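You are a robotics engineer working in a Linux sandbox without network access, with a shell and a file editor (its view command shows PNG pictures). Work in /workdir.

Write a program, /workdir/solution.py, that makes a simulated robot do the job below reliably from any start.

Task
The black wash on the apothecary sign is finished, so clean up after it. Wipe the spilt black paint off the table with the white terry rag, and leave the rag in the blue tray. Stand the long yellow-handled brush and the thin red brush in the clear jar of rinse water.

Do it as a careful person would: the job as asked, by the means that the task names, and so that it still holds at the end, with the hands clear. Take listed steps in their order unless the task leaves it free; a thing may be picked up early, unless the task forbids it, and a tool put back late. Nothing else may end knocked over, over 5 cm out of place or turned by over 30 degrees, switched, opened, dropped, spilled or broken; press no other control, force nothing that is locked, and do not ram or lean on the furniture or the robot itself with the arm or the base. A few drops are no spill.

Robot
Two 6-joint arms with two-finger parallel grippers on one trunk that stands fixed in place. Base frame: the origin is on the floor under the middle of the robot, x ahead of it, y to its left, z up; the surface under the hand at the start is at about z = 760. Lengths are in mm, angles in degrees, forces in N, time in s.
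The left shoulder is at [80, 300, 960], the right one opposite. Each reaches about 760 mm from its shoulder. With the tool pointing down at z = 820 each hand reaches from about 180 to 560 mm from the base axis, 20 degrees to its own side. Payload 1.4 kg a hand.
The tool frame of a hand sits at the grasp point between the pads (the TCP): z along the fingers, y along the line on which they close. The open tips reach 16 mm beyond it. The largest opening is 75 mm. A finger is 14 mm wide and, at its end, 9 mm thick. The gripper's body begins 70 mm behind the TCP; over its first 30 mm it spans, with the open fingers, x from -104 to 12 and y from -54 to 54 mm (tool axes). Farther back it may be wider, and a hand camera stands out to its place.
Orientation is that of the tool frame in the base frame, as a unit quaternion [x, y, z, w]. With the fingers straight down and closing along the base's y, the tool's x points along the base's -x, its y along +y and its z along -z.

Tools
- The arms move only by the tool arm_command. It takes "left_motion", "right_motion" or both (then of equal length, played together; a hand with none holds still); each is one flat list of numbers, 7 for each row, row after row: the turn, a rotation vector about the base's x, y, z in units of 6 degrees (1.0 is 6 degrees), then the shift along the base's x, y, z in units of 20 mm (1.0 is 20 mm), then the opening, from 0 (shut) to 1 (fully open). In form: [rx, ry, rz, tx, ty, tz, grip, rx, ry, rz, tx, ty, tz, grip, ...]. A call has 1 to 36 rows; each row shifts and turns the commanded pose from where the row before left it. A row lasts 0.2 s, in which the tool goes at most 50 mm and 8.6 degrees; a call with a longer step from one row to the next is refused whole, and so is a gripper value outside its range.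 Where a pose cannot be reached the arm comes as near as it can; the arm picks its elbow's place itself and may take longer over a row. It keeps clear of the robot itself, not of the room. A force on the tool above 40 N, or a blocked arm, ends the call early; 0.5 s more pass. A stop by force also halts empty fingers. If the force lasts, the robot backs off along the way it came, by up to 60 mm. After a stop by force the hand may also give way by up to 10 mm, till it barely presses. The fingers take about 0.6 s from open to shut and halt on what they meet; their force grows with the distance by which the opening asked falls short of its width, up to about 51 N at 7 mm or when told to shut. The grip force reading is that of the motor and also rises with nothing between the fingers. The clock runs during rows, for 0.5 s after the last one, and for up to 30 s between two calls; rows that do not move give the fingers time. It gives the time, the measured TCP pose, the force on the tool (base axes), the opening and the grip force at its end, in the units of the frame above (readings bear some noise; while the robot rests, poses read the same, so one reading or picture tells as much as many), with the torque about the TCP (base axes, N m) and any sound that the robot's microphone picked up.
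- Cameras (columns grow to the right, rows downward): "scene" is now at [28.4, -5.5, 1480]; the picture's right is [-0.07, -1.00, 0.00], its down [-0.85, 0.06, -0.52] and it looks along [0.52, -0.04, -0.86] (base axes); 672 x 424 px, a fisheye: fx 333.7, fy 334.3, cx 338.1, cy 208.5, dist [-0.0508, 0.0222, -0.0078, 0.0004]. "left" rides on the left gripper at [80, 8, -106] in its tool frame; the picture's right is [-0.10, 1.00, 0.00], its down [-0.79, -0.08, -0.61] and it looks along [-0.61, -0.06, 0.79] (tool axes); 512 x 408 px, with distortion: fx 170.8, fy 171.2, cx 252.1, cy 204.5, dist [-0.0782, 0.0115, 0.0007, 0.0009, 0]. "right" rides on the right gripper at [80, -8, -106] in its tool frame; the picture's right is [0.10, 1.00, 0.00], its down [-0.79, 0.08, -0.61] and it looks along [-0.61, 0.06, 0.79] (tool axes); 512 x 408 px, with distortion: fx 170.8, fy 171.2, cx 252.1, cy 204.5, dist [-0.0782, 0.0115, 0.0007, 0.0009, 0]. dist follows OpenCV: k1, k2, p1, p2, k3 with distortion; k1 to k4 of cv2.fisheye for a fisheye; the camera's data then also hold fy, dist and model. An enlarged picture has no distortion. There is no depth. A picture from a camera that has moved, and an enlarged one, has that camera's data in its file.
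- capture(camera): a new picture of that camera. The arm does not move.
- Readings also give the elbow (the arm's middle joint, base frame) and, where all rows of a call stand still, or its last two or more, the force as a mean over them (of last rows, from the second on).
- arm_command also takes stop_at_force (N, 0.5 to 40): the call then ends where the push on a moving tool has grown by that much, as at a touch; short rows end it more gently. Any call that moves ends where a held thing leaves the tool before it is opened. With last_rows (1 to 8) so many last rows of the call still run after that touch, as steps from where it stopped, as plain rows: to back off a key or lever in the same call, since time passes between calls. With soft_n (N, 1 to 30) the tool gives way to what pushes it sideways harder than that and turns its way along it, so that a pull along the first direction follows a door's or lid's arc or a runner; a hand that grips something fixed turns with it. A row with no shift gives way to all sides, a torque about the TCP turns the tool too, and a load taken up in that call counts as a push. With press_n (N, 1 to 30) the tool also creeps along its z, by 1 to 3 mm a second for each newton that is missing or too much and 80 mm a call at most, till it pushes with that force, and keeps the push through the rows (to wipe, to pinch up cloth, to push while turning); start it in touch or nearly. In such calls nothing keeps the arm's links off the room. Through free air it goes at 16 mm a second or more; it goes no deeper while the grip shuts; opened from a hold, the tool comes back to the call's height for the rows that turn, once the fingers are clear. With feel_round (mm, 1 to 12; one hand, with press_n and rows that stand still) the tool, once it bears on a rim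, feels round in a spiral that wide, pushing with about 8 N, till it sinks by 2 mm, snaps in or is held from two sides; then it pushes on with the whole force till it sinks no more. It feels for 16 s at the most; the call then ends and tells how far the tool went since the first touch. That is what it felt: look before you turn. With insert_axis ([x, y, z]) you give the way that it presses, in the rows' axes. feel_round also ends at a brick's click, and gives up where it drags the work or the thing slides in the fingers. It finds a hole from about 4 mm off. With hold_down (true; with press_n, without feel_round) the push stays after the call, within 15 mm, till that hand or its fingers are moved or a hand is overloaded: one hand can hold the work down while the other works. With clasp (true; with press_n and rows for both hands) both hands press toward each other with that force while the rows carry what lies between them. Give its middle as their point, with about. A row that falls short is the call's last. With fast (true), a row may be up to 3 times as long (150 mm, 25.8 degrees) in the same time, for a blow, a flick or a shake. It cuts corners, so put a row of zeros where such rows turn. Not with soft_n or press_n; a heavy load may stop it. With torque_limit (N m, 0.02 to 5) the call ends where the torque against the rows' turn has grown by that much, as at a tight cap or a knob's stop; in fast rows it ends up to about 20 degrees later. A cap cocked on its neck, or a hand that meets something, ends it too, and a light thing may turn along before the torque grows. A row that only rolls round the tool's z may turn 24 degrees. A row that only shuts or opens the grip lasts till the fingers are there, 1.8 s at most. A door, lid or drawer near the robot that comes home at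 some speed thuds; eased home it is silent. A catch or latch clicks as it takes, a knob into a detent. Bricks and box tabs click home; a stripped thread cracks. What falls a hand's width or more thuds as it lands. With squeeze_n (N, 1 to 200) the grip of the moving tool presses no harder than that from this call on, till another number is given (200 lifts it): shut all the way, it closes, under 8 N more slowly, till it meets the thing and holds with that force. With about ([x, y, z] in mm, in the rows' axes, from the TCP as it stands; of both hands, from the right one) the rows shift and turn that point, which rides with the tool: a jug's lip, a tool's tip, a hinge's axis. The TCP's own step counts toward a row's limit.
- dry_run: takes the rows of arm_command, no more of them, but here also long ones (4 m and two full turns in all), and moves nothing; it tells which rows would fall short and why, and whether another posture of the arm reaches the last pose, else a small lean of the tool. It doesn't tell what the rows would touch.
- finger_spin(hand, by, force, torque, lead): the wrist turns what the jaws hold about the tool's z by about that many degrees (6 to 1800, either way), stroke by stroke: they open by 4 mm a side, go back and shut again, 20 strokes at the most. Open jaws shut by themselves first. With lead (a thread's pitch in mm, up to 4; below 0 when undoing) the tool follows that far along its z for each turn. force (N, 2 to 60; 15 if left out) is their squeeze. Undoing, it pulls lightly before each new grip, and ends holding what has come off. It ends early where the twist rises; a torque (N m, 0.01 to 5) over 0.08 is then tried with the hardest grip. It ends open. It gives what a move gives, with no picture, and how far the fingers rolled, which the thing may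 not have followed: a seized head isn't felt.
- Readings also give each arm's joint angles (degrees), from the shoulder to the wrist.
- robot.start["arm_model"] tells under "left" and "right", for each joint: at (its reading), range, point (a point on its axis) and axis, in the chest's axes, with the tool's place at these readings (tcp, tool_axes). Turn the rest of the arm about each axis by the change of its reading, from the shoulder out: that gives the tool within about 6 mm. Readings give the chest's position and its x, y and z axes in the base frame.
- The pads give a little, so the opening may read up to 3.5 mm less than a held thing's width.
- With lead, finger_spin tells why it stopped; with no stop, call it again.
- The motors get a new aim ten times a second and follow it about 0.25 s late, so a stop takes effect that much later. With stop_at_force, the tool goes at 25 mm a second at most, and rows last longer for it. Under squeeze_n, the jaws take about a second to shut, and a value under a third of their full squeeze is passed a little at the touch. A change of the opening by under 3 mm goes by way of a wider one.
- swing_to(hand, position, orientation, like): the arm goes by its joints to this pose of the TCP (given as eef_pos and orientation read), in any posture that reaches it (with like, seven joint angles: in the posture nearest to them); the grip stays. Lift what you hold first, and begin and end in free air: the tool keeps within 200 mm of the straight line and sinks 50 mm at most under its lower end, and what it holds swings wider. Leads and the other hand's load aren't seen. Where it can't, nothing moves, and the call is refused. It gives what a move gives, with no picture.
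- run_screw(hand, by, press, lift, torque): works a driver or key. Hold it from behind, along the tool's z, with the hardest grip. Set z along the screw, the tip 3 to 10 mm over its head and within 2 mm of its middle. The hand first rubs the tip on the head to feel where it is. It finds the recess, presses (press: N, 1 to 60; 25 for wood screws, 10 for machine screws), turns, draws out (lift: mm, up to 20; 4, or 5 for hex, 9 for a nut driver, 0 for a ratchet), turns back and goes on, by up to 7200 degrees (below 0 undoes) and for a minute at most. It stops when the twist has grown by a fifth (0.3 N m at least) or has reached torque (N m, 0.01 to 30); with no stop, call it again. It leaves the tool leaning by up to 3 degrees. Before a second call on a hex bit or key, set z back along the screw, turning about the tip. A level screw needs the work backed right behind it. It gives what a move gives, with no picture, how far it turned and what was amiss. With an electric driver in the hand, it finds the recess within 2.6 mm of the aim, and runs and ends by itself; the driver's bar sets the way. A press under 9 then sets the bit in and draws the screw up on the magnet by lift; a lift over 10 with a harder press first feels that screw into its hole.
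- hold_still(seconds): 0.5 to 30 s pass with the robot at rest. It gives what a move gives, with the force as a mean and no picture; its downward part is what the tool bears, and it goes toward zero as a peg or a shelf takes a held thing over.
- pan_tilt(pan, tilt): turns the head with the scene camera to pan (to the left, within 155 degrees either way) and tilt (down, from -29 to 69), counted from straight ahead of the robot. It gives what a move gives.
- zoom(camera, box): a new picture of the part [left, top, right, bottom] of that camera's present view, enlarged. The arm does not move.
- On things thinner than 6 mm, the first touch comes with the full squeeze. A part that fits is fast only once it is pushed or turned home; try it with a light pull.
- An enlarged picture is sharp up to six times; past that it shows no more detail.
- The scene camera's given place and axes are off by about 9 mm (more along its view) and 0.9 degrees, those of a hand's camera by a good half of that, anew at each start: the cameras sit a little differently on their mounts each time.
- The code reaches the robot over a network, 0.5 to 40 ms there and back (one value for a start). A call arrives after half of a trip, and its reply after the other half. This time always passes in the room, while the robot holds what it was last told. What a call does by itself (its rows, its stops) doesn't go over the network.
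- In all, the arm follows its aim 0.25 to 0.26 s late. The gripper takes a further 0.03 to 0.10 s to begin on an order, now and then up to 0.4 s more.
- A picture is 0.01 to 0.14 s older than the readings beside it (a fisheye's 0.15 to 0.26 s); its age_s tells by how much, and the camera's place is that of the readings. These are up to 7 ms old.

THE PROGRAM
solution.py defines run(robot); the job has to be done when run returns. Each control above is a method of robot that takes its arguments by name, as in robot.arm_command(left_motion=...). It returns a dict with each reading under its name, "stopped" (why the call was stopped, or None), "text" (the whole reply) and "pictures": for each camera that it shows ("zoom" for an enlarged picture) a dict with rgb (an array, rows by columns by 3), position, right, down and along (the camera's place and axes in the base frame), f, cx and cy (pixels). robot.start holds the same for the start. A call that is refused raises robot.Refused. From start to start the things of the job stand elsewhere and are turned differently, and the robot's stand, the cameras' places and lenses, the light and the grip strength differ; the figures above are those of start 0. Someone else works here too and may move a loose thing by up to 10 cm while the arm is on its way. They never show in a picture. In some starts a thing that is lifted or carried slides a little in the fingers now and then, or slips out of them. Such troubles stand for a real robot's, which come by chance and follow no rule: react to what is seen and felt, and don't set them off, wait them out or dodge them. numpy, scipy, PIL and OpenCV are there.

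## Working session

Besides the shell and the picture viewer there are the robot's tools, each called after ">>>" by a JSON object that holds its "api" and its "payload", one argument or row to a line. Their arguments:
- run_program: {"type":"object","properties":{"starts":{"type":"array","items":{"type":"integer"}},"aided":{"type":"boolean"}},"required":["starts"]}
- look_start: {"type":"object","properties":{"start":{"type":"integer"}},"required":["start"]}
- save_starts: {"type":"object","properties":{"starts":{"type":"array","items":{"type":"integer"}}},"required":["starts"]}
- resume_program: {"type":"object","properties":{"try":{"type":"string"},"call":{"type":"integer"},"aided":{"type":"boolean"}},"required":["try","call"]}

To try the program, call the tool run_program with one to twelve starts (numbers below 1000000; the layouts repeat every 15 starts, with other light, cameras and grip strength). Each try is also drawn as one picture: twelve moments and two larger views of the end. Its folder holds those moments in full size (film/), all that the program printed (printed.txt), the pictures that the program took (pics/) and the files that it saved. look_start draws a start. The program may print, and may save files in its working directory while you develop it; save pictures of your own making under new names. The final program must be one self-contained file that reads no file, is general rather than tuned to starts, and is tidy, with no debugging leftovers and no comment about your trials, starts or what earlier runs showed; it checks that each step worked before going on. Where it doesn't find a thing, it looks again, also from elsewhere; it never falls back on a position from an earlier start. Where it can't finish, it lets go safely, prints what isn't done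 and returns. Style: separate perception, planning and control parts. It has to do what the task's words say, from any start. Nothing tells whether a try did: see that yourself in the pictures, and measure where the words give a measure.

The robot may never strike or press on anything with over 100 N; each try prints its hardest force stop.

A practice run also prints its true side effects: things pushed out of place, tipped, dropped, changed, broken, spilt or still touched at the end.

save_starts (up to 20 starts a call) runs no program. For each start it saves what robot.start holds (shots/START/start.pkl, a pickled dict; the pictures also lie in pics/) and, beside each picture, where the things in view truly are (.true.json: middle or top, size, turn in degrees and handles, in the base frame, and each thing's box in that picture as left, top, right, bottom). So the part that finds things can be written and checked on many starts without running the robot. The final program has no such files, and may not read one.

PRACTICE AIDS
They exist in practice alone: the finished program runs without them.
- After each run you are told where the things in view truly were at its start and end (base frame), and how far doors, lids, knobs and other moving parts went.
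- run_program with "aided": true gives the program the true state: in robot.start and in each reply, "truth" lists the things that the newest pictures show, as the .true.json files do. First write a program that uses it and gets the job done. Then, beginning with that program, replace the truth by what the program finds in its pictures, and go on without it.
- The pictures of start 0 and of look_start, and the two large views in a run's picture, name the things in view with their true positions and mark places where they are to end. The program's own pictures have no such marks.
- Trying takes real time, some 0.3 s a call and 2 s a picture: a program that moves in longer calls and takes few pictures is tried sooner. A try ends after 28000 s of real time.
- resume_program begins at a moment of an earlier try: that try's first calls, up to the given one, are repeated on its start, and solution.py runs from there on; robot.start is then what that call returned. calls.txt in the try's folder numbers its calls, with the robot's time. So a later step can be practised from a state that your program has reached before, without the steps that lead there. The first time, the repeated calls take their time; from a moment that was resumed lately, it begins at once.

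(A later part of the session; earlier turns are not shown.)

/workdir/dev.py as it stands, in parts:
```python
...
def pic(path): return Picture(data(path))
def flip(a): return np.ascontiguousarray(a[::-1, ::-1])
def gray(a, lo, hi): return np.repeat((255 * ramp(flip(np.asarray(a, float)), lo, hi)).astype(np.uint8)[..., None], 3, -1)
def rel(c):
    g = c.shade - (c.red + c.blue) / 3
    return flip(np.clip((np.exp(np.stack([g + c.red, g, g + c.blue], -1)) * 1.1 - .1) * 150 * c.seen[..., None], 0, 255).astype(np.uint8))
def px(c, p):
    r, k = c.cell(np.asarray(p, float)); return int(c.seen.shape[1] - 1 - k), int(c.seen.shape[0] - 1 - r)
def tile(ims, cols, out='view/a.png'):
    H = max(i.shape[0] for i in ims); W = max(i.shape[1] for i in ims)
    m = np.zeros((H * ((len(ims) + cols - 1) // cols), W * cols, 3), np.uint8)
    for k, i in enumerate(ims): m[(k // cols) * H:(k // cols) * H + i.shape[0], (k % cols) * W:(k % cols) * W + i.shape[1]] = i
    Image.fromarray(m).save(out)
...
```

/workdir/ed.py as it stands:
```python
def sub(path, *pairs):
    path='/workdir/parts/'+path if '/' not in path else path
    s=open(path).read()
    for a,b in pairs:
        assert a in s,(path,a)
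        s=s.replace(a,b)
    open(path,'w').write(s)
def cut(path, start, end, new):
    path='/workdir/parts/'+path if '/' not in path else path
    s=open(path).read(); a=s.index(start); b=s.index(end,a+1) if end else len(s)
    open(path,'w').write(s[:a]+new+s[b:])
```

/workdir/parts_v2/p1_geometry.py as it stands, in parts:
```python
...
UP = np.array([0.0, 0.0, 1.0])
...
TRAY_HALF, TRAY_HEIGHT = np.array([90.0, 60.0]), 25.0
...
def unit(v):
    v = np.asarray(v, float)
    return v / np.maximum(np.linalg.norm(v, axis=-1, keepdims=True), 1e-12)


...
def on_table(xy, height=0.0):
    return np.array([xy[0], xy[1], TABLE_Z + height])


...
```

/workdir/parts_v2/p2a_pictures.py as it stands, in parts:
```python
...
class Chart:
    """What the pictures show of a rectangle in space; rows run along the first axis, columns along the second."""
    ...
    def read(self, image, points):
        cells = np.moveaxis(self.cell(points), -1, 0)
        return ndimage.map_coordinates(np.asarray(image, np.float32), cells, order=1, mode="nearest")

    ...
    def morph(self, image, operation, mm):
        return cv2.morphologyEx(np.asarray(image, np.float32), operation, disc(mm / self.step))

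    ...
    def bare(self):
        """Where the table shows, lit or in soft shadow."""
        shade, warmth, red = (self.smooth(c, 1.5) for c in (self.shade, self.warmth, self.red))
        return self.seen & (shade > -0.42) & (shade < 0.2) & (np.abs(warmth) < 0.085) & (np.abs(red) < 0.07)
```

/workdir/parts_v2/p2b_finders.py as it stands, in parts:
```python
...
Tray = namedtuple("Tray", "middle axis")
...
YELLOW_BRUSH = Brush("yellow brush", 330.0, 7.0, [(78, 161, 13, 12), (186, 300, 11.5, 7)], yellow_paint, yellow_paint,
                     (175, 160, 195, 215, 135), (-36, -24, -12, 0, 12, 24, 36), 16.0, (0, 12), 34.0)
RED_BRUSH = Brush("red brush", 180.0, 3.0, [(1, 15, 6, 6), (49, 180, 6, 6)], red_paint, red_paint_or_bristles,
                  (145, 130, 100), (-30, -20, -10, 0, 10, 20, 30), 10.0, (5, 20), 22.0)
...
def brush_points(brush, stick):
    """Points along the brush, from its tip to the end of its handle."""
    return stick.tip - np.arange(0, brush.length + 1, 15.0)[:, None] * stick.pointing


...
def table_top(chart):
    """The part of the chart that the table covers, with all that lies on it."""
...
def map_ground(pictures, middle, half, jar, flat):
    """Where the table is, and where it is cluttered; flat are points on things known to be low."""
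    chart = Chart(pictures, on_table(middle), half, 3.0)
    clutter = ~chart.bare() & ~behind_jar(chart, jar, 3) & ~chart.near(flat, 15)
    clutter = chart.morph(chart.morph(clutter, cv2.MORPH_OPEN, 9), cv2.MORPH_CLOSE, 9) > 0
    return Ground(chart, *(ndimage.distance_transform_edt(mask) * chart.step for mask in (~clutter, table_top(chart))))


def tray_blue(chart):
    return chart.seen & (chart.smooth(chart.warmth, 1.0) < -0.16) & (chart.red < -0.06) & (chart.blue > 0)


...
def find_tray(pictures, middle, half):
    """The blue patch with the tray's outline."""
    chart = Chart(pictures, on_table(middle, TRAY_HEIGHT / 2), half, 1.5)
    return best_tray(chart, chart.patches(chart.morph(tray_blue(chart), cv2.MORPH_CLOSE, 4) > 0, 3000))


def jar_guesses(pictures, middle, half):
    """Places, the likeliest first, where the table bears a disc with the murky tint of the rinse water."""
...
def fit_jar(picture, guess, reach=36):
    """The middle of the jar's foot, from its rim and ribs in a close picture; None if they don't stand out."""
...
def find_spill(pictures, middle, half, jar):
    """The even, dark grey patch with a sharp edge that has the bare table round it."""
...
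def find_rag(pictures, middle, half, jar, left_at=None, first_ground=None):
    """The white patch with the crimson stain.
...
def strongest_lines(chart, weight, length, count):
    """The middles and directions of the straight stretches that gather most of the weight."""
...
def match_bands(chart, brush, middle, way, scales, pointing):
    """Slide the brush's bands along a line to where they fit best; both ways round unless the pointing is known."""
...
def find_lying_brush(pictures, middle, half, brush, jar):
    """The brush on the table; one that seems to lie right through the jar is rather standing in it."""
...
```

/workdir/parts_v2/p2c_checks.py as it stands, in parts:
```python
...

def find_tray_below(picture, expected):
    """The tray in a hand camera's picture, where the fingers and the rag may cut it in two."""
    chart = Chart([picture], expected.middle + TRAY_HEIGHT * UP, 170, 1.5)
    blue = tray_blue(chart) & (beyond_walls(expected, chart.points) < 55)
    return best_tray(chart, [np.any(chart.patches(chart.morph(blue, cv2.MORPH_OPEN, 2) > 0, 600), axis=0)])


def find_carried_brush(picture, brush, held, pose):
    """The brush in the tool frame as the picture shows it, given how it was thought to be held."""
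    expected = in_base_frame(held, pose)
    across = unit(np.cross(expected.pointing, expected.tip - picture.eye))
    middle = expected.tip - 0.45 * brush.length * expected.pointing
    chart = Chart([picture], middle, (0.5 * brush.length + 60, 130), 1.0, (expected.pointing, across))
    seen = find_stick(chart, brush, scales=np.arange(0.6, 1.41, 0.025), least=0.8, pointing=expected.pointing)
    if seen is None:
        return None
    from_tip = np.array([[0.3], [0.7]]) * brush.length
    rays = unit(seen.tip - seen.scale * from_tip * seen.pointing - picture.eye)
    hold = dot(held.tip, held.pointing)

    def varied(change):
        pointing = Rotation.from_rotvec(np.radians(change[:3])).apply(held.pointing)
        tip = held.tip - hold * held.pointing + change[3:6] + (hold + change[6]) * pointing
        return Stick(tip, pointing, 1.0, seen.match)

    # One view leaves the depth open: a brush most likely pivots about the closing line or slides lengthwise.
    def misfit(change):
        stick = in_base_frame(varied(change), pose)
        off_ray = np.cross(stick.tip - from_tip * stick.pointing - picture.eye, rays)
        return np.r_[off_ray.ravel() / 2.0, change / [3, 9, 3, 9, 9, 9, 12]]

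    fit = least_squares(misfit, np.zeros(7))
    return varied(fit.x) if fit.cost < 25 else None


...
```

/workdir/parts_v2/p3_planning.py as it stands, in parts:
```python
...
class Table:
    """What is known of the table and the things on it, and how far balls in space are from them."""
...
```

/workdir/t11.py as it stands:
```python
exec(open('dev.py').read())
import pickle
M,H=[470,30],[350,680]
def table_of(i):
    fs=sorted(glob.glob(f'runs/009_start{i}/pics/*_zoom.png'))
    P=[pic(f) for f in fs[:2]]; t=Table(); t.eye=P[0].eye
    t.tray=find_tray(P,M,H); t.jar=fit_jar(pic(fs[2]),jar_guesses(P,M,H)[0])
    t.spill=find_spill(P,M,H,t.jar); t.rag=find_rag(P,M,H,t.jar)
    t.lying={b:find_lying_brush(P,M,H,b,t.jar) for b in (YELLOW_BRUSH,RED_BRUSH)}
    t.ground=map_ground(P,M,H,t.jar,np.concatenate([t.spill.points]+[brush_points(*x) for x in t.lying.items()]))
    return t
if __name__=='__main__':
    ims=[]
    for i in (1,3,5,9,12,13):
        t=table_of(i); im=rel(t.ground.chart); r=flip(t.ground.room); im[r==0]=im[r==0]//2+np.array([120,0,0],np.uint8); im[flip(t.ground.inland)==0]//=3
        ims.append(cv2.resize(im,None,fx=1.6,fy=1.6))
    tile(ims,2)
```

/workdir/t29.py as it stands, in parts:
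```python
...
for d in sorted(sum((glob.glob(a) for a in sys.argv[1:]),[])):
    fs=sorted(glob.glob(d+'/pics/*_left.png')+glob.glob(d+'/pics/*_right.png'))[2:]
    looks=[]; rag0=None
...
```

View /workdir/view/a.png

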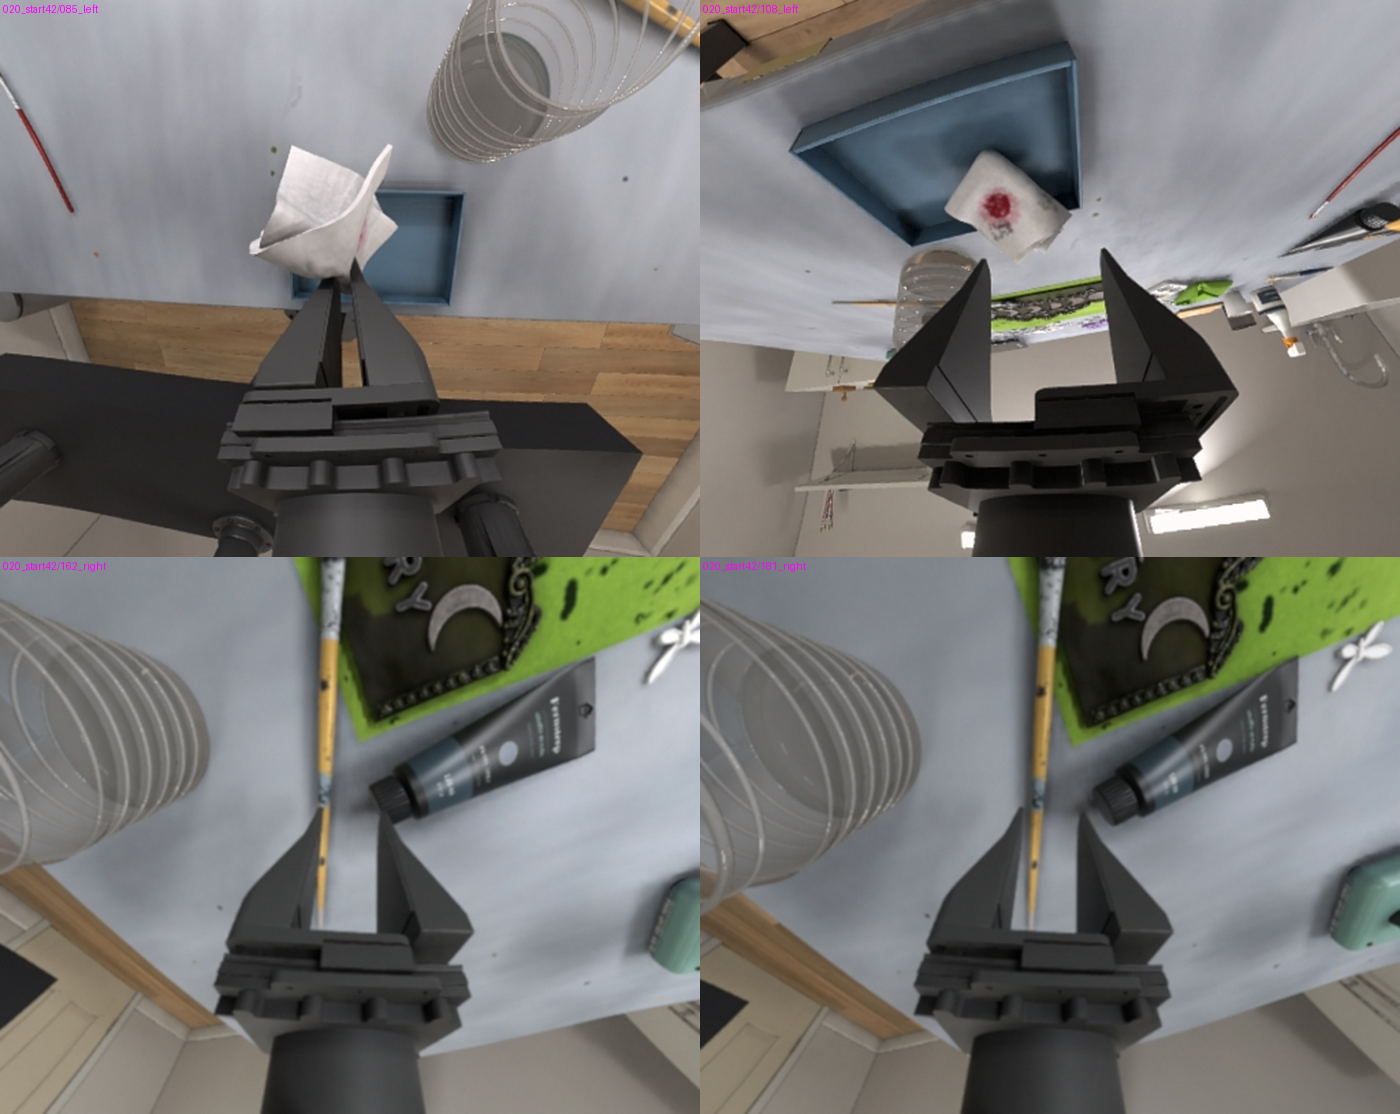

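```bash
cd /workdir && cat dev.py | head -70; echo ------; cat t26.py; echo -----; cat t27.py; grep -h "find_tray_below" runs/01[89]*/log.txt runs/020*/log.txt | awk '{print ($3=="None")?"None":"ok"}' | sort | uniq -c
```

```text
import glob, json, pickle, os, sys, time
from PIL import Image
for f in sorted(glob.glob('/workdir/parts/p*.py')): exec(compile(open(f).read(), f, 'exec'))
np.set_printoptions(precision=1, suppress=True, linewidth=170)
def data(path):
    d = json.load(open(path[:-4] + '.json')); d['rgb'] = np.array(Image.open(path).convert('RGB')); return d
def pic(path): return Picture(data(path))
def flip(a): return np.ascontiguousarray(a[::-1, ::-1])
def gray(a, lo, hi): return np.repeat((255 * ramp(flip(np.asarray(a, float)), lo, hi)).astype(np.uint8)[..., None], 3, -1)
def rel(c):
    g = c.shade - (c.red + c.blue) / 3
    return flip(np.clip((np.exp(np.stack([g + c.red, g, g + c.blue], -1)) * 1.1 - .1) * 150 * c.seen[..., None], 0, 255).astype(np.uint8))
def px(c, p):
    r, k = c.cell(np.asarray(p, float)); return int(c.seen.shape[1] - 1 - k), int(c.seen.shape[0] - 1 - r)
def tile(ims, cols, out='view/a.png'):
    H = max(i.shape[0] for i in ims); W = max(i.shape[1] for i in ims)
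    m = np.zeros((H * ((len(ims) + cols - 1) // cols), W * cols, 3), np.uint8)
    for k, i in enumerate(ims): m[(k // cols) * H:(k // cols) * H + i.shape[0], (k % cols) * W:(k % cols) * W + i.shape[1]] = i
    Image.fromarray(m).save(out)
def truth(i):
    T = {}
    for c in ('scene', 'left', 'right'):
        for t in json.load(open(f'/workdir/shots/{i % 15}/pics/000_{c}.true.json'))['things']:
            if 'centre' in t: T.setdefault(t['name'], t)
    return T
------
__name__='x'
exec(open('t11.py').read())
for i in [1,2,3,4,5,6,7,8,9,11,12,13]:
    t=table_of(i); s=t.spill
    r=np.linalg.norm(s.points-s.middle,axis=1)
    sides=np.array([s.axis,np.cross(UP,s.axis)])
    print(i,'mid',s.middle[:2],'ext',np.abs((s.points-s.middle)@sides.T).max(0),'tray %.0f'%beyond_walls(t.tray,s.middle),'jar %.0f'%t.jar_gap(s.middle,0),'room %.0f'%t.ground.chart.read(t.ground.room,s.middle[None])[0], 'brush',[int(segment_distance(s.middle,*brush_points(b,k)[[0,-1]])) for b,k in t.lying.items()])
-----
from dev import *
import re, ast
for d in sorted(glob.glob('runs/01[2-9]_*')+glob.glob('runs/0[2-9]*')):
    if '016_' in d or not os.path.exists(d+'/log.txt'): continue
    rag=tray=seen=None; st=False; rs=None; rag0=None
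    for l in open(d+'/log.txt'):
        m=re.match(r'\s+truth (terry rag|sorting tray) (.*)',l)
        if m:
            t=ast.literal_eval(m.group(2))
            if m.group(1)=='terry rag':
                rag=np.array(t['centre']); rag0=rag if rag0 is None else rag0
            else: tray=np.array(t['centre']); yaw=t['yaw']
        m=re.search(r'find_tray -> \[\[([^\]]*)\]',l)
        if m: seen=np.array(m.group(1).split(),float)
        m=re.search(r'find_rag -> Patch\(\[([^\]]*)\]',l)
        if m and rs is None: rs=np.array(m.group(1).split(),float)
        m=re.search(r'plan_stow -> Move\((\w+) .* p \[([^\]]*)\] q \[([^\]]*)\]',l)
        if m: st=True; hand=m.group(1); q=np.array(m.group(3).split(),float); plan=np.array(m.group(2).split(),float)
        m=re.search(r'lower at \[([^\]]*)\]',l)
        if m and st: p=np.array(m.group(1).split(),float); held=rag.copy()
        if st and l.startswith('== survey'):
            A=np.array([heading(float(yaw)),heading(yaw+90.)]); R=forward(hand,q).R
            print(d[5:].ljust(12),hand[0],'cam err',(seen-tray)[:2].round(),'at rag',(rs-rag0)[:2].round(),'plan',(plan-seen)[:2].round(),'rag-hand',(held-p)[:2].round(),'tool',((held-p)@R).round(),'release',(rag-held)[:2].round(),'final',(rag-tray)[:2].round(),'in tray',(A@(rag-tray)).round()); break
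      3 None
     21 ok
```

```bash
cd /workdir && cat > t30.py <<'E'
from dev import *
import re, ast
def cases():
    for d in sorted(glob.glob('runs/01[89]_*')+glob.glob('runs/0[2-9]*')):
        if not os.path.exists(d+'/log.txt'): continue
        hands=sorted(p for p in glob.glob(d+'/pics/*_left.png')+glob.glob(d+'/pics/*_right.png') if '/000_' not in p)
        k=-1; seen=None; w=None
        for l in open(d+'/log.txt'):
            m=re.search(r'find_tray -> \[\[([^\]]*)\], \[([^\]]*)\]',l)
            if m: seen=Tray(np.array(m.group(1).split(),float),unit(np.array(m.group(2).split(),float)))
            m=re.search(r"capture \{'camera': '(left|right)'",l)
            if m: k+=1; hand=m.group(1)
            m=re.search(r'find_tray_below -> (.*)',l)
            if m: yield d,hands[k],seen,m.group(1)
ims=[]
for d,p,seen,old in cases():
    P=pic(p)
    r=find_tray_below(P,seen)
    print(p[5:].replace('/pics',''),seen.middle[:2],'old',old[:22],'new',None if r is None else (r.middle if hasattr(r,'middle') else r))
    c=Chart([P],seen.middle+25*UP,170,1.5); im=rel(c).copy()
    if r is not None:
        m=(r.middle if hasattr(r,'middle') else r)+25*UP; a=seen.axis; b=np.cross(UP,a)
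        cv2.polylines(im,[np.array([px(c,m+s*90*a+t*60*b) for s,t in((1,1),(1,-1),(-1,-1),(-1,1))])],True,(255,0,0),1)
    cv2.putText(im,p[5:].replace('/pics','')[:-4],(2,10),0,0.38,(255,255,0)); ims.append(im)
tile(ims,6)
E
cat > /tmp/e.py <<'E'
exec(open('/workdir/ed.py').read())
cut('p2c_checks','def find_tray_below','def find_carried_brush','''def find_tray_below(picture, expected):
    """The tray in a hand camera's picture, where the fingers and the rag may hide much of it.

    Its outline is laid where it takes in the most blue and the least bare table.
    """
    sides = np.array([expected.axis, np.cross(UP, expected.axis)])
    chart = Chart([picture], expected.middle + TRAY_HEIGHT * UP, TRAY_HALF + 75, 1.5, sides)
    blue = tray_blue(chart)
    size = (2 * TRAY_HALF / chart.step).astype(int)
    share = ndimage.uniform_filter(blue.astype(float) - (chart.bare() & ~blue), size, mode="constant")
    if share.max() < 0.15:
        return None
    return expected._replace(middle=on_table(chart.points[share > share.max() - 0.015].mean(0)))


''')
E
cat ed.py; python /tmp/e.py; python t30.py
```

```text
def sub(path, *pairs):
    path='/workdir/parts/'+path if '/' not in path else path
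    s=open(path).read()
    for a,b in pairs:
        assert a in s,(path,a)
        s=s.replace(a,b)
    open(path,'w').write(s)
def cut(path, start, end, new):
    path='/workdir/parts/'+path if '/' not in path else path
    s=open(path).read(); a=s.index(start); b=s.index(end,a+1) if end else len(s)
    open(path,'w').write(s[:a]+new+s[b:])
019_start15/084_left.png [294.3 -47.9] old [[269.8 -84.9 760. ],  new [270. -85. 760.]
019_start17/089_left.png [292.2 -77.8] old [[280.3 -50.  760. ],  new [280.8 -49.9 760. ]
019_start20/087_left.png [340.8 -52. ] old [[333.1 -70.1 760. ],  new [333.2 -70.1 760. ]
019_start22/085_left.png [ 334.9 -112.3] old [[ 311.2 -103.3  760.  new [ 311.2 -103.3  760. ]
019_start37/083_left.png [ 342.  -103.7] old [[ 317.9 -114.2  760.  new [ 317.9 -114.2  760. ]
019_start38/087_left.png [323.6 -27.8] old [[329.4 -44.2 760. ],  new [329.5 -44.5 760. ]
019_start50/099_left.png [324.9 -54.7] old [[321.5 -66.7 760. ],  new [321.5 -66.7 760. ]
019_start8/084_left.png [352.4 -43. ] old [[337.3 -31.9 760. ],  new [337.3 -31.9 760. ]
020_start28/084_left.png [ 319.5 -168.8] old [[ 317.3 -205.2  760.  new [ 317.3 -205.3  760. ]
020_start29/079_left.png [341.3 -91.3] old [[ 320.9 -115.6  760.  new [ 320.9 -115.6  760. ]
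020_start31/085_left.png [339.6 -23.3] old [[345.9 -45.2 760. ],  new [345.9 -45.2 760. ]
020_start32/089_left.png [277.2 -87.1] old [[289.6 -52.6 760. ],  new [289.8 -52.6 760. ]
020_start33/085_left.png [312.3 118.8] old [[330.9 129.3 760. ],  new [331.1 129.4 760. ]
020_start33/107_right.png [312.3 118.8] old [[325.1 130.3 760. ],  new [325.5 130.7 760. ]
020_start33/121_right.png [312.3 118.8] old [[323.5 133.2 760. ],  new [323.5 133.4 760. ]
020_start34/088_left.png [291.2 -42.2] old [[285.9 -29.  760. ],  new [285.9 -29.  760. ]
020_start36/085_left.png [ 263.5 -179.3] old [[ 248.  -199.9  760.  new [ 247.9 -200.1  760. ]
020_start39/087_left.png [ 274.2 -252.7] old [[ 265.6 -247.   760.  new [ 265.2 -247.1  760. ]
020_start41/085_left.png [ 331.9 -129.2] old None new [ 333.6 -138.2  760. ]
020_start42/085_left.png [ 364.2 -144.6] old None new [ 331.1 -177.6  760. ]
020_start42/108_left.png [ 364.5 -144.8] old None new None
020_start42/132_left.png [ 383.2 -128.2] old [[ 354.3 -172.6  760.  new [ 354.3 -172.6  760. ]
020_start45/087_left.png [297.6 -53. ] old [[270.8 -92.4 760. ],  new [270.6 -92.9 760. ]
020_start53/086_left.png [361.6 -49.6] old [[319.4 -39.3 760. ],  new [320.1 -39.3 760. ]Traceback (most recent call last):
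  File "/tmp/e.py", line 2, in <module>
    cut('p2c_checks','def find_tray_below','def find_carried_brush','''def find_tray_below(picture, expected):
    ~~~^^^^^^^^^^^^^^^^^^^^^^^^^^^^^^^^^^^^^^^^^^^^^^^^^^^^^^^^^^^^^^^^^^^^^^^^^^^^^^^^^^^^^^^^^^^^^^^^^^^^^^^
        """The tray in a hand camera's picture, where the fingers and the rag may hide much of it.
        ^^^^^^^^^^^^^^^^^^^^^^^^^^^^^^^^^^^^^^^^^^^^^^^^^^^^^^^^^^^^^^^^^^^^^^^^^^^^^^^^^^^^^^^^^^
    ...<12 lines>...
    
    
    ''')
    ^^^^
  File "<string>", line 10, in cut
FileNotFoundError: [Errno 2] No such file or directory: '/workdir/parts/p2c_checks'
```

```bash
cd /workdir && sed -i "s/'p2c_checks'/'p2c_checks.py'/" /tmp/e.py && python /tmp/e.py && python t30.py
```

```text
019_start15/084_left.png [294.3 -47.9] old [[269.8 -84.9 760. ],  new [269.4 -77.7 760. ]
019_start17/089_left.png [292.2 -77.8] old [[280.3 -50.  760. ],  new [278.3 -48.7 760. ]
019_start20/087_left.png [340.8 -52. ] old [[333.1 -70.1 760. ],  new [332.7 -69.5 760. ]
019_start22/085_left.png [ 334.9 -112.3] old [[ 311.2 -103.3  760.  new [311.7 -98.5 760. ]
019_start37/083_left.png [ 342.  -103.7] old [[ 317.9 -114.2  760.  new [ 317.8 -110.7  760. ]
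019_start38/087_left.png [323.6 -27.8] old [[329.4 -44.2 760. ],  new [330.9 -41.3 760. ]
019_start50/099_left.png [324.9 -54.7] old [[321.5 -66.7 760. ],  new [323.1 -55.7 760. ]
019_start8/084_left.png [352.4 -43. ] old [[337.3 -31.9 760. ],  new [336.  -27.9 760. ]
020_start28/084_left.png [ 319.5 -168.8] old [[ 317.3 -205.2  760.  new [ 314.4 -205.1  760. ]
020_start29/079_left.png [341.3 -91.3] old [[ 320.9 -115.6  760.  new [ 316.4 -110.1  760. ]
020_start31/085_left.png [339.6 -23.3] old [[345.9 -45.2 760. ],  new [345.2 -46.4 760. ]
020_start32/089_left.png [277.2 -87.1] old [[289.6 -52.6 760. ],  new [289.1 -50.9 760. ]
020_start33/085_left.png [312.3 118.8] old [[330.9 129.3 760. ],  new [331.2 129.1 760. ]
020_start33/107_right.png [312.3 118.8] old [[325.1 130.3 760. ],  new [324.5 128.2 760. ]
020_start33/121_right.png [312.3 118.8] old [[323.5 133.2 760. ],  new [324.  132.5 760. ]
020_start34/088_left.png [291.2 -42.2] old [[285.9 -29.  760. ],  new [288.4 -26.5 760. ]
020_start36/085_left.png [ 263.5 -179.3] old [[ 248.  -199.9  760.  new [ 242.2 -199.2  760. ]
020_start39/087_left.png [ 274.2 -252.7] old [[ 265.6 -247.   760.  new [ 265.  -251.2  760. ]
020_start41/085_left.png [ 331.9 -129.2] old None new [ 333.2 -138.4  760. ]
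020_start42/085_left.png [ 364.2 -144.6] old None new [ 332.7 -181.4  760. ]
020_start42/108_left.png [ 364.5 -144.8] old None new [ 326.1 -183.8  760. ]
020_start42/132_left.png [ 383.2 -128.2] old [[ 354.3 -172.6  760.  new [ 347.7 -172.1  760. ]
020_start45/087_left.png [297.6 -53. ] old [[270.8 -92.4 760. ],  new [270.7 -86.6 760. ]
020_start53/086_left.png [361.6 -49.6] old [[319.4 -39.3 760. ],  new [299.8 -33.8 760. ]
```

View /workdir/view/a.png

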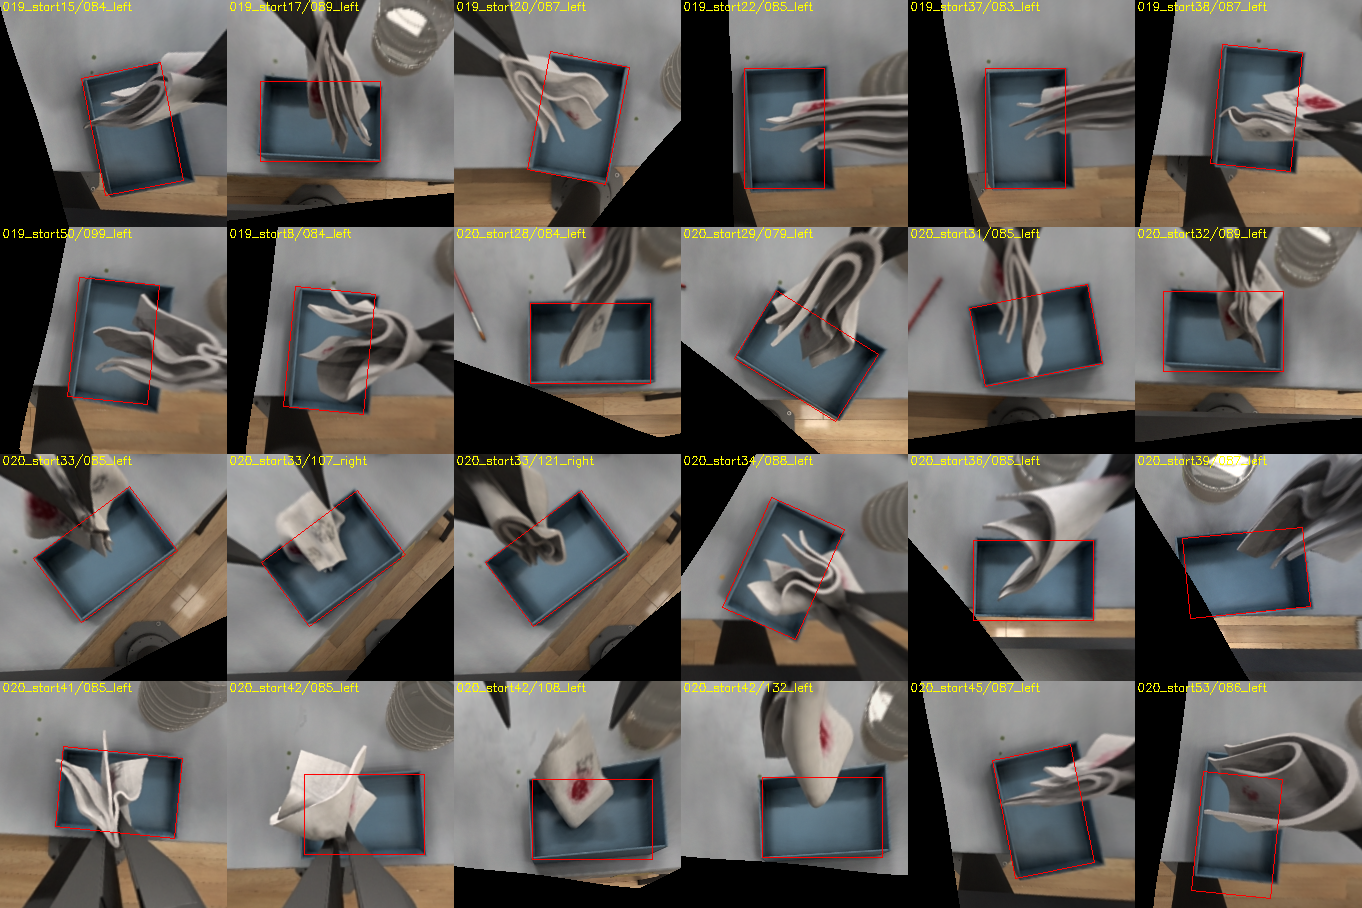

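```bash
cd /workdir && python - <<'E'
exec(open('ed.py').read())
sub('p2c_checks.py',('blue.astype(float) - (chart.bare() & ~blue)','blue - 0.15 * (chart.bare() & ~blue)'),('share.max() - 0.015','share.max() - 0.004'))
E
python t30.py; cat t11.py | head -40
```

```text
019_start15/084_left.png [294.3 -47.9] old [[269.8 -84.9 760. ],  new [269.9 -79.3 760. ]
019_start17/089_left.png [292.2 -77.8] old [[280.3 -50.  760. ],  new [280.2 -48.6 760. ]
019_start20/087_left.png [340.8 -52. ] old [[333.1 -70.1 760. ],  new [334.  -70.5 760. ]
019_start22/085_left.png [ 334.9 -112.3] old [[ 311.2 -103.3  760.  new [312.3 -99.3 760. ]
019_start37/083_left.png [ 342.  -103.7] old [[ 317.9 -114.2  760.  new [ 318.4 -111.2  760. ]
019_start38/087_left.png [323.6 -27.8] old [[329.4 -44.2 760. ],  new [331.2 -42.1 760. ]
019_start50/099_left.png [324.9 -54.7] old [[321.5 -66.7 760. ],  new [323.2 -58.9 760. ]
019_start8/084_left.png [352.4 -43. ] old [[337.3 -31.9 760. ],  new [336.6 -31.8 760. ]
020_start28/084_left.png [ 319.5 -168.8] old [[ 317.3 -205.2  760.  new [ 314.2 -204.8  760. ]
020_start29/079_left.png [341.3 -91.3] old [[ 320.9 -115.6  760.  new [ 318.5 -110.2  760. ]
020_start31/085_left.png [339.6 -23.3] old [[345.9 -45.2 760. ],  new [345.  -46.7 760. ]
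020_start32/089_left.png [277.2 -87.1] old [[289.6 -52.6 760. ],  new [290.7 -50.7 760. ]
020_start33/085_left.png [312.3 118.8] old [[330.9 129.3 760. ],  new [331.9 128.8 760. ]
020_start33/107_right.png [312.3 118.8] old [[325.1 130.3 760. ],  new [325.3 129.  760. ]
020_start33/121_right.png [312.3 118.8] old [[323.5 133.2 760. ],  new [324.1 132.5 760. ]
020_start34/088_left.png [291.2 -42.2] old [[285.9 -29.  760. ],  new [288.5 -27.5 760. ]
020_start36/085_left.png [ 263.5 -179.3] old [[ 248.  -199.9  760.  new [ 247.  -198.8  760. ]
020_start39/087_left.png [ 274.2 -252.7] old [[ 265.6 -247.   760.  new [ 264.  -254.7  760. ]
020_start41/085_left.png [ 331.9 -129.2] old None new [ 333.4 -138.1  760. ]
020_start42/085_left.png [ 364.2 -144.6] old None new [ 332.7 -183.1  760. ]
020_start42/108_left.png [ 364.5 -144.8] old None new [ 324.9 -180.7  760. ]
020_start42/132_left.png [ 383.2 -128.2] old [[ 354.3 -172.6  760.  new [ 348.1 -171.5  760. ]
020_start45/087_left.png [297.6 -53. ] old [[270.8 -92.4 760. ],  new [270.7 -87.2 760. ]
020_start53/086_left.png [361.6 -49.6] old [[319.4 -39.3 760. ],  new [315.7 -35.5 760. ]
exec(open('dev.py').read())
import pickle
M,H=[470,30],[350,680]
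def table_of(i):
    fs=sorted(glob.glob(f'runs/009_start{i}/pics/*_zoom.png'))
    P=[pic(f) for f in fs[:2]]; t=Table(); t.eye=P[0].eye
    t.tray=find_tray(P,M,H); t.jar=fit_jar(pic(fs[2]),jar_guesses(P,M,H)[0])
    t.spill=find_spill(P,M,H,t.jar); t.rag=find_rag(P,M,H,t.jar)
    t.lying={b:find_lying_brush(P,M,H,b,t.jar) for b in (YELLOW_BRUSH,RED_BRUSH)}
    t.ground=map_ground(P,M,H,t.jar,np.concatenate([t.spill.points]+[brush_points(*x) for x in t.lying.items()]))
    return t
if __name__=='__main__':
    ims=[]
    for i in (1,3,5,9,12,13):
        t=table_of(i); im=rel(t.ground.chart); r=flip(t.ground.room); im[r==0]=im[r==0]//2+np.array([120,0,0],np.uint8); im[flip(t.ground.inland)==0]//=3
        ims.append(cv2.resize(im,None,fx=1.6,fy=1.6))
    tile(ims,2)
```

```bash
cd /workdir && cat > t31.py <<'E'
__name__='x'
exec(open('t11.py').read())
def table_at(d,k=1):
    fs=sorted(glob.glob(d+'/pics/*_zoom.png'))[3*k:3*k+3]
    P=[pic(f) for f in fs[:2]]; t=Table(); t.eye=P[0].eye
    t.tray=find_tray(P,M,H); t.jar=fit_jar(pic(fs[2]),jar_guesses(P,M,H)[0])
    t.spill=find_spill(P,M,H,t.jar); t.rag=find_rag(P,M,H,t.jar)
    t.lying={b:find_lying_brush(P,M,H,b,t.jar) for b in (YELLOW_BRUSH,RED_BRUSH)}
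    t.ground=map_ground(P,M,H,t.jar,np.concatenate([t.spill.points]+[brush_points(*x) for x in t.lying.items()]))
    return t
if len(sys.argv)>1:
    ims=[]
    for d in sys.argv[1:]:
        t=table_at(d); im=rel(t.ground.chart); r=flip(t.ground.room); im2=im.copy(); im2[r==0]=im[r==0]//2+np.array([120,0,0],np.uint8)
        c=t.ground.chart; u,v=px(c,t.jar+[60,-20,0]); s=(slice(max(v-60,0),v+60),slice(u-75,u+75))
        ims+= [cv2.resize(x[s],None,fx=3,fy=3) for x in (im,im2,gray(c.shade,-1.6,0.2))]
    tile(ims,3)
E
python t31.py runs/020_start42 runs/020_start28 runs/020_start29
```

```text
(no output)
```

View /workdir/view/a.png

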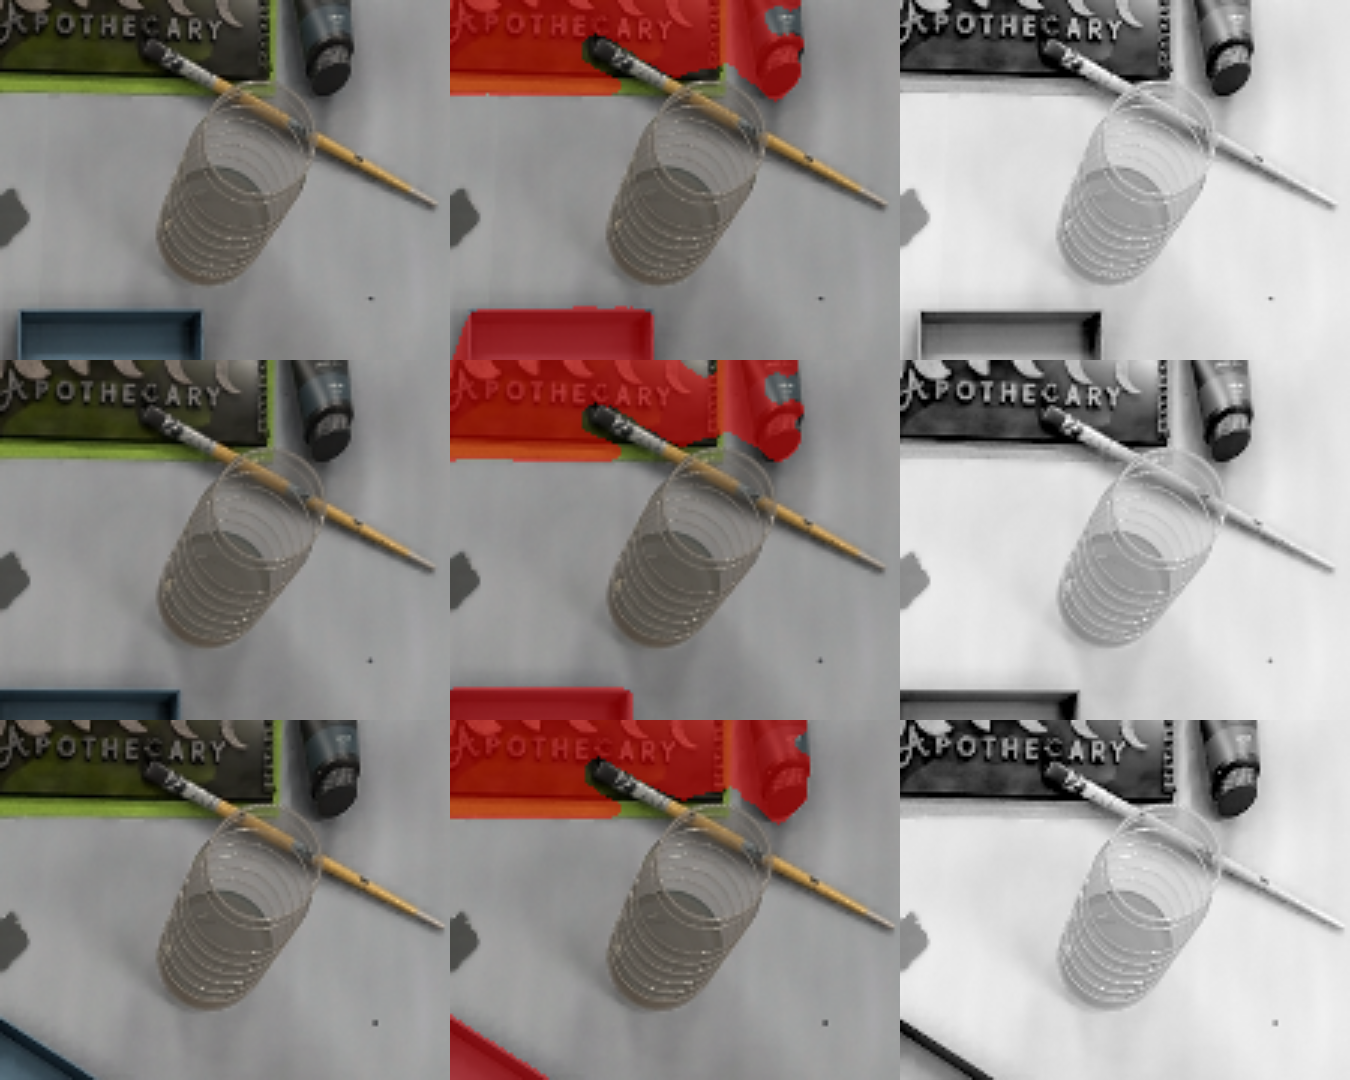

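```bash
cd /workdir && ls runs/020_start42/pics/*_zoom.png | sed 's/.*pics.//' | tr '\n' ' '; cat > t32.py <<'E'
from dev import *
M,H=[470,20],[350,680]
d='runs/020_start42/pics/'
jar=np.array([504.,-244,760])
for a,b in [sys.argv[i:i+2] for i in range(1,len(sys.argv),2)]:
    P=[pic(d+a+'_zoom.png'),pic(d+b+'_zoom.png')]
    B=YELLOW_BRUSH
    chart = Chart(P, on_table(M, B.lying_height), H, 1.5)
    top=table_top(chart)
    paint = B.handle(chart) * chart.seen
    thin = (paint - chart.morph(paint, cv2.MORPH_OPEN, 10)) * top
    for line in strongest_lines(chart, thin, 222, 3):
        print(a,line,match_bands(chart,B,*line,(0.96,.98,1,1.02,1.04),None))
    print(find_lying_brush(P,M,H,B,jar))
    im=rel(chart); im[~flip(top)]//=2; tile([im,gray(thin,0,1)],1)
E
grep -n "zoom" runs/020_start42/log.txt | sed -n 18,32p
```

```text
007_zoom.png 008_zoom.png 009_zoom.png 014_zoom.png 015_zoom.png 016_zoom.png 081_zoom.png 102_zoom.png 103_zoom.png 104_zoom.png 123_zoom.png 124_zoom.png 127_zoom.png 128_zoom.png 129_zoom.png 144_zoom.png 145_zoom.png 146_zoom.png 150_zoom.png 151_zoom.png 155_zoom.png 156_zoom.png 171_zoom.png 172_zoom.png 173_zoom.png 176_zoom.png 177_zoom.png 178_zoom.png 192_zoom.png 197_zoom.png 210_zoom.png 211_zoom.png 212_zoom.png 240_zoom.png 241_zoom.png 242_zoom.png 255_zoom.png 260_zoom.png 271_zoom.png 272_zoom.png 273_zoom.png 287:  #124 zoom {'camera': 'scene', 'box': [380, 129, 490, 240]}
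296:  #128 zoom {'camera': 'scene', 'box': [139, 130, 432, 424]}
297:  #129 zoom {'camera': 'scene', 'box': [341, 166, 599, 424]}
302:  #133 zoom {'camera': 'scene', 'box': [78, 152, 334, 408]}
303:  #134 zoom {'camera': 'scene', 'box': [242, 106, 536, 400]}
327:  #149 zoom {'camera': 'scene', 'box': [102, 91, 366, 355]}
328:  #150 zoom {'camera': 'scene', 'box': [310, 91, 573, 355]}
331:  #151 zoom {'camera': 'scene', 'box': [380, 129, 490, 239]}
338:  #154 zoom {'camera': 'scene', 'box': [102, 91, 366, 355]}
339:  #155 zoom {'camera': 'scene', 'box': [310, 91, 573, 355]}
342:  #156 zoom {'camera': 'scene', 'box': [380, 129, 490, 239]}
372:  #169 zoom {'camera': 'scene', 'box': [333, 0, 574, 240]}
385:  #174 zoom {'camera': 'scene', 'box': [344, 18, 556, 230]}
403:  #186 zoom {'camera': 'scene', 'box': [102, 91, 366, 355]}
404:  #187 zoom {'camera': 'scene', 'box': [310, 91, 573, 355]}
```

```bash
cd /workdir && python t32.py 176 177 150 151 144 145
```

```text
176 (array([ 604.8, -342.5,  767. ]), array([0.5, 0.9, 0. ])) Stick(tip=array([ 695.1, -181. ,  767. ]), pointing=array([0.5, 0.9, 0. ]), scale=1, match=np.float64(0.9703953297373357))
176 (array([626.1, 557.3, 767. ]), array([-0.3, -1. , -0. ])) Stick(tip=array([587.8, 409.2, 767. ]), pointing=array([-0.3, -1. , -0. ]), scale=0.96, match=np.float64(0.6006696866424764))
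176 (array([641.7, 550.7, 767. ]), array([ 0.8, -0.6,  0. ])) Stick(tip=array([751.4, 463.8, 767. ]), pointing=array([ 0.8, -0.6,  0. ]), scale=0.96, match=np.float64(0.7067049603251782))
Stick(tip=array([ 695.1, -181. ,  767. ]), pointing=array([0.5, 0.9, 0. ]), scale=1.0, match=np.float64(0.9703953297373357))
150 (array([622.7, 566. , 767. ]), array([-0.3, -1. , -0. ])) Stick(tip=array([580.3, 415.9, 767. ]), pointing=array([-0.3, -1. , -0. ]), scale=0.96, match=np.float64(0.6034987699137174))
150 (array([638.5, 609.9, 767. ]), array([0.9, 0.4, 0. ])) Stick(tip=array([741.7, 660.8, 767. ]), pointing=array([0.9, 0.4, 0. ]), scale=0.96, match=np.float64(0.05964236085050779))
150 (array([722.2, -36. , 767. ]), array([-0.1,  1. ,  0. ])) Stick(tip=array([705.2,  82.8, 767. ]), pointing=array([-0.1,  1. ,  0. ]), scale=0.96, match=np.float64(0.0457137154869435))
None
144 (array([626. , 557.2, 767. ]), array([-0.3, -1. , -0. ])) Stick(tip=array([586.6, 410.4, 767. ]), pointing=array([-0.3, -1. , -0. ]), scale=0.96, match=np.float64(0.5664251175265356))
144 (array([637.9, 601.5, 767. ]), array([0.9, 0.4, 0. ])) Stick(tip=array([749.8, 657.2, 767. ]), pointing=array([0.9, 0.4, 0. ]), scale=1.04, match=np.float64(0.003944323289266303))
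144 (array([739.9,  14.7, 767. ]), array([-0.1, -1. , -0. ])) Stick(tip=array([739.9,  14.7, 767. ]), pointing=array([-0.1, -1. , -0. ]), scale=1.0, match=0.0)
None
```

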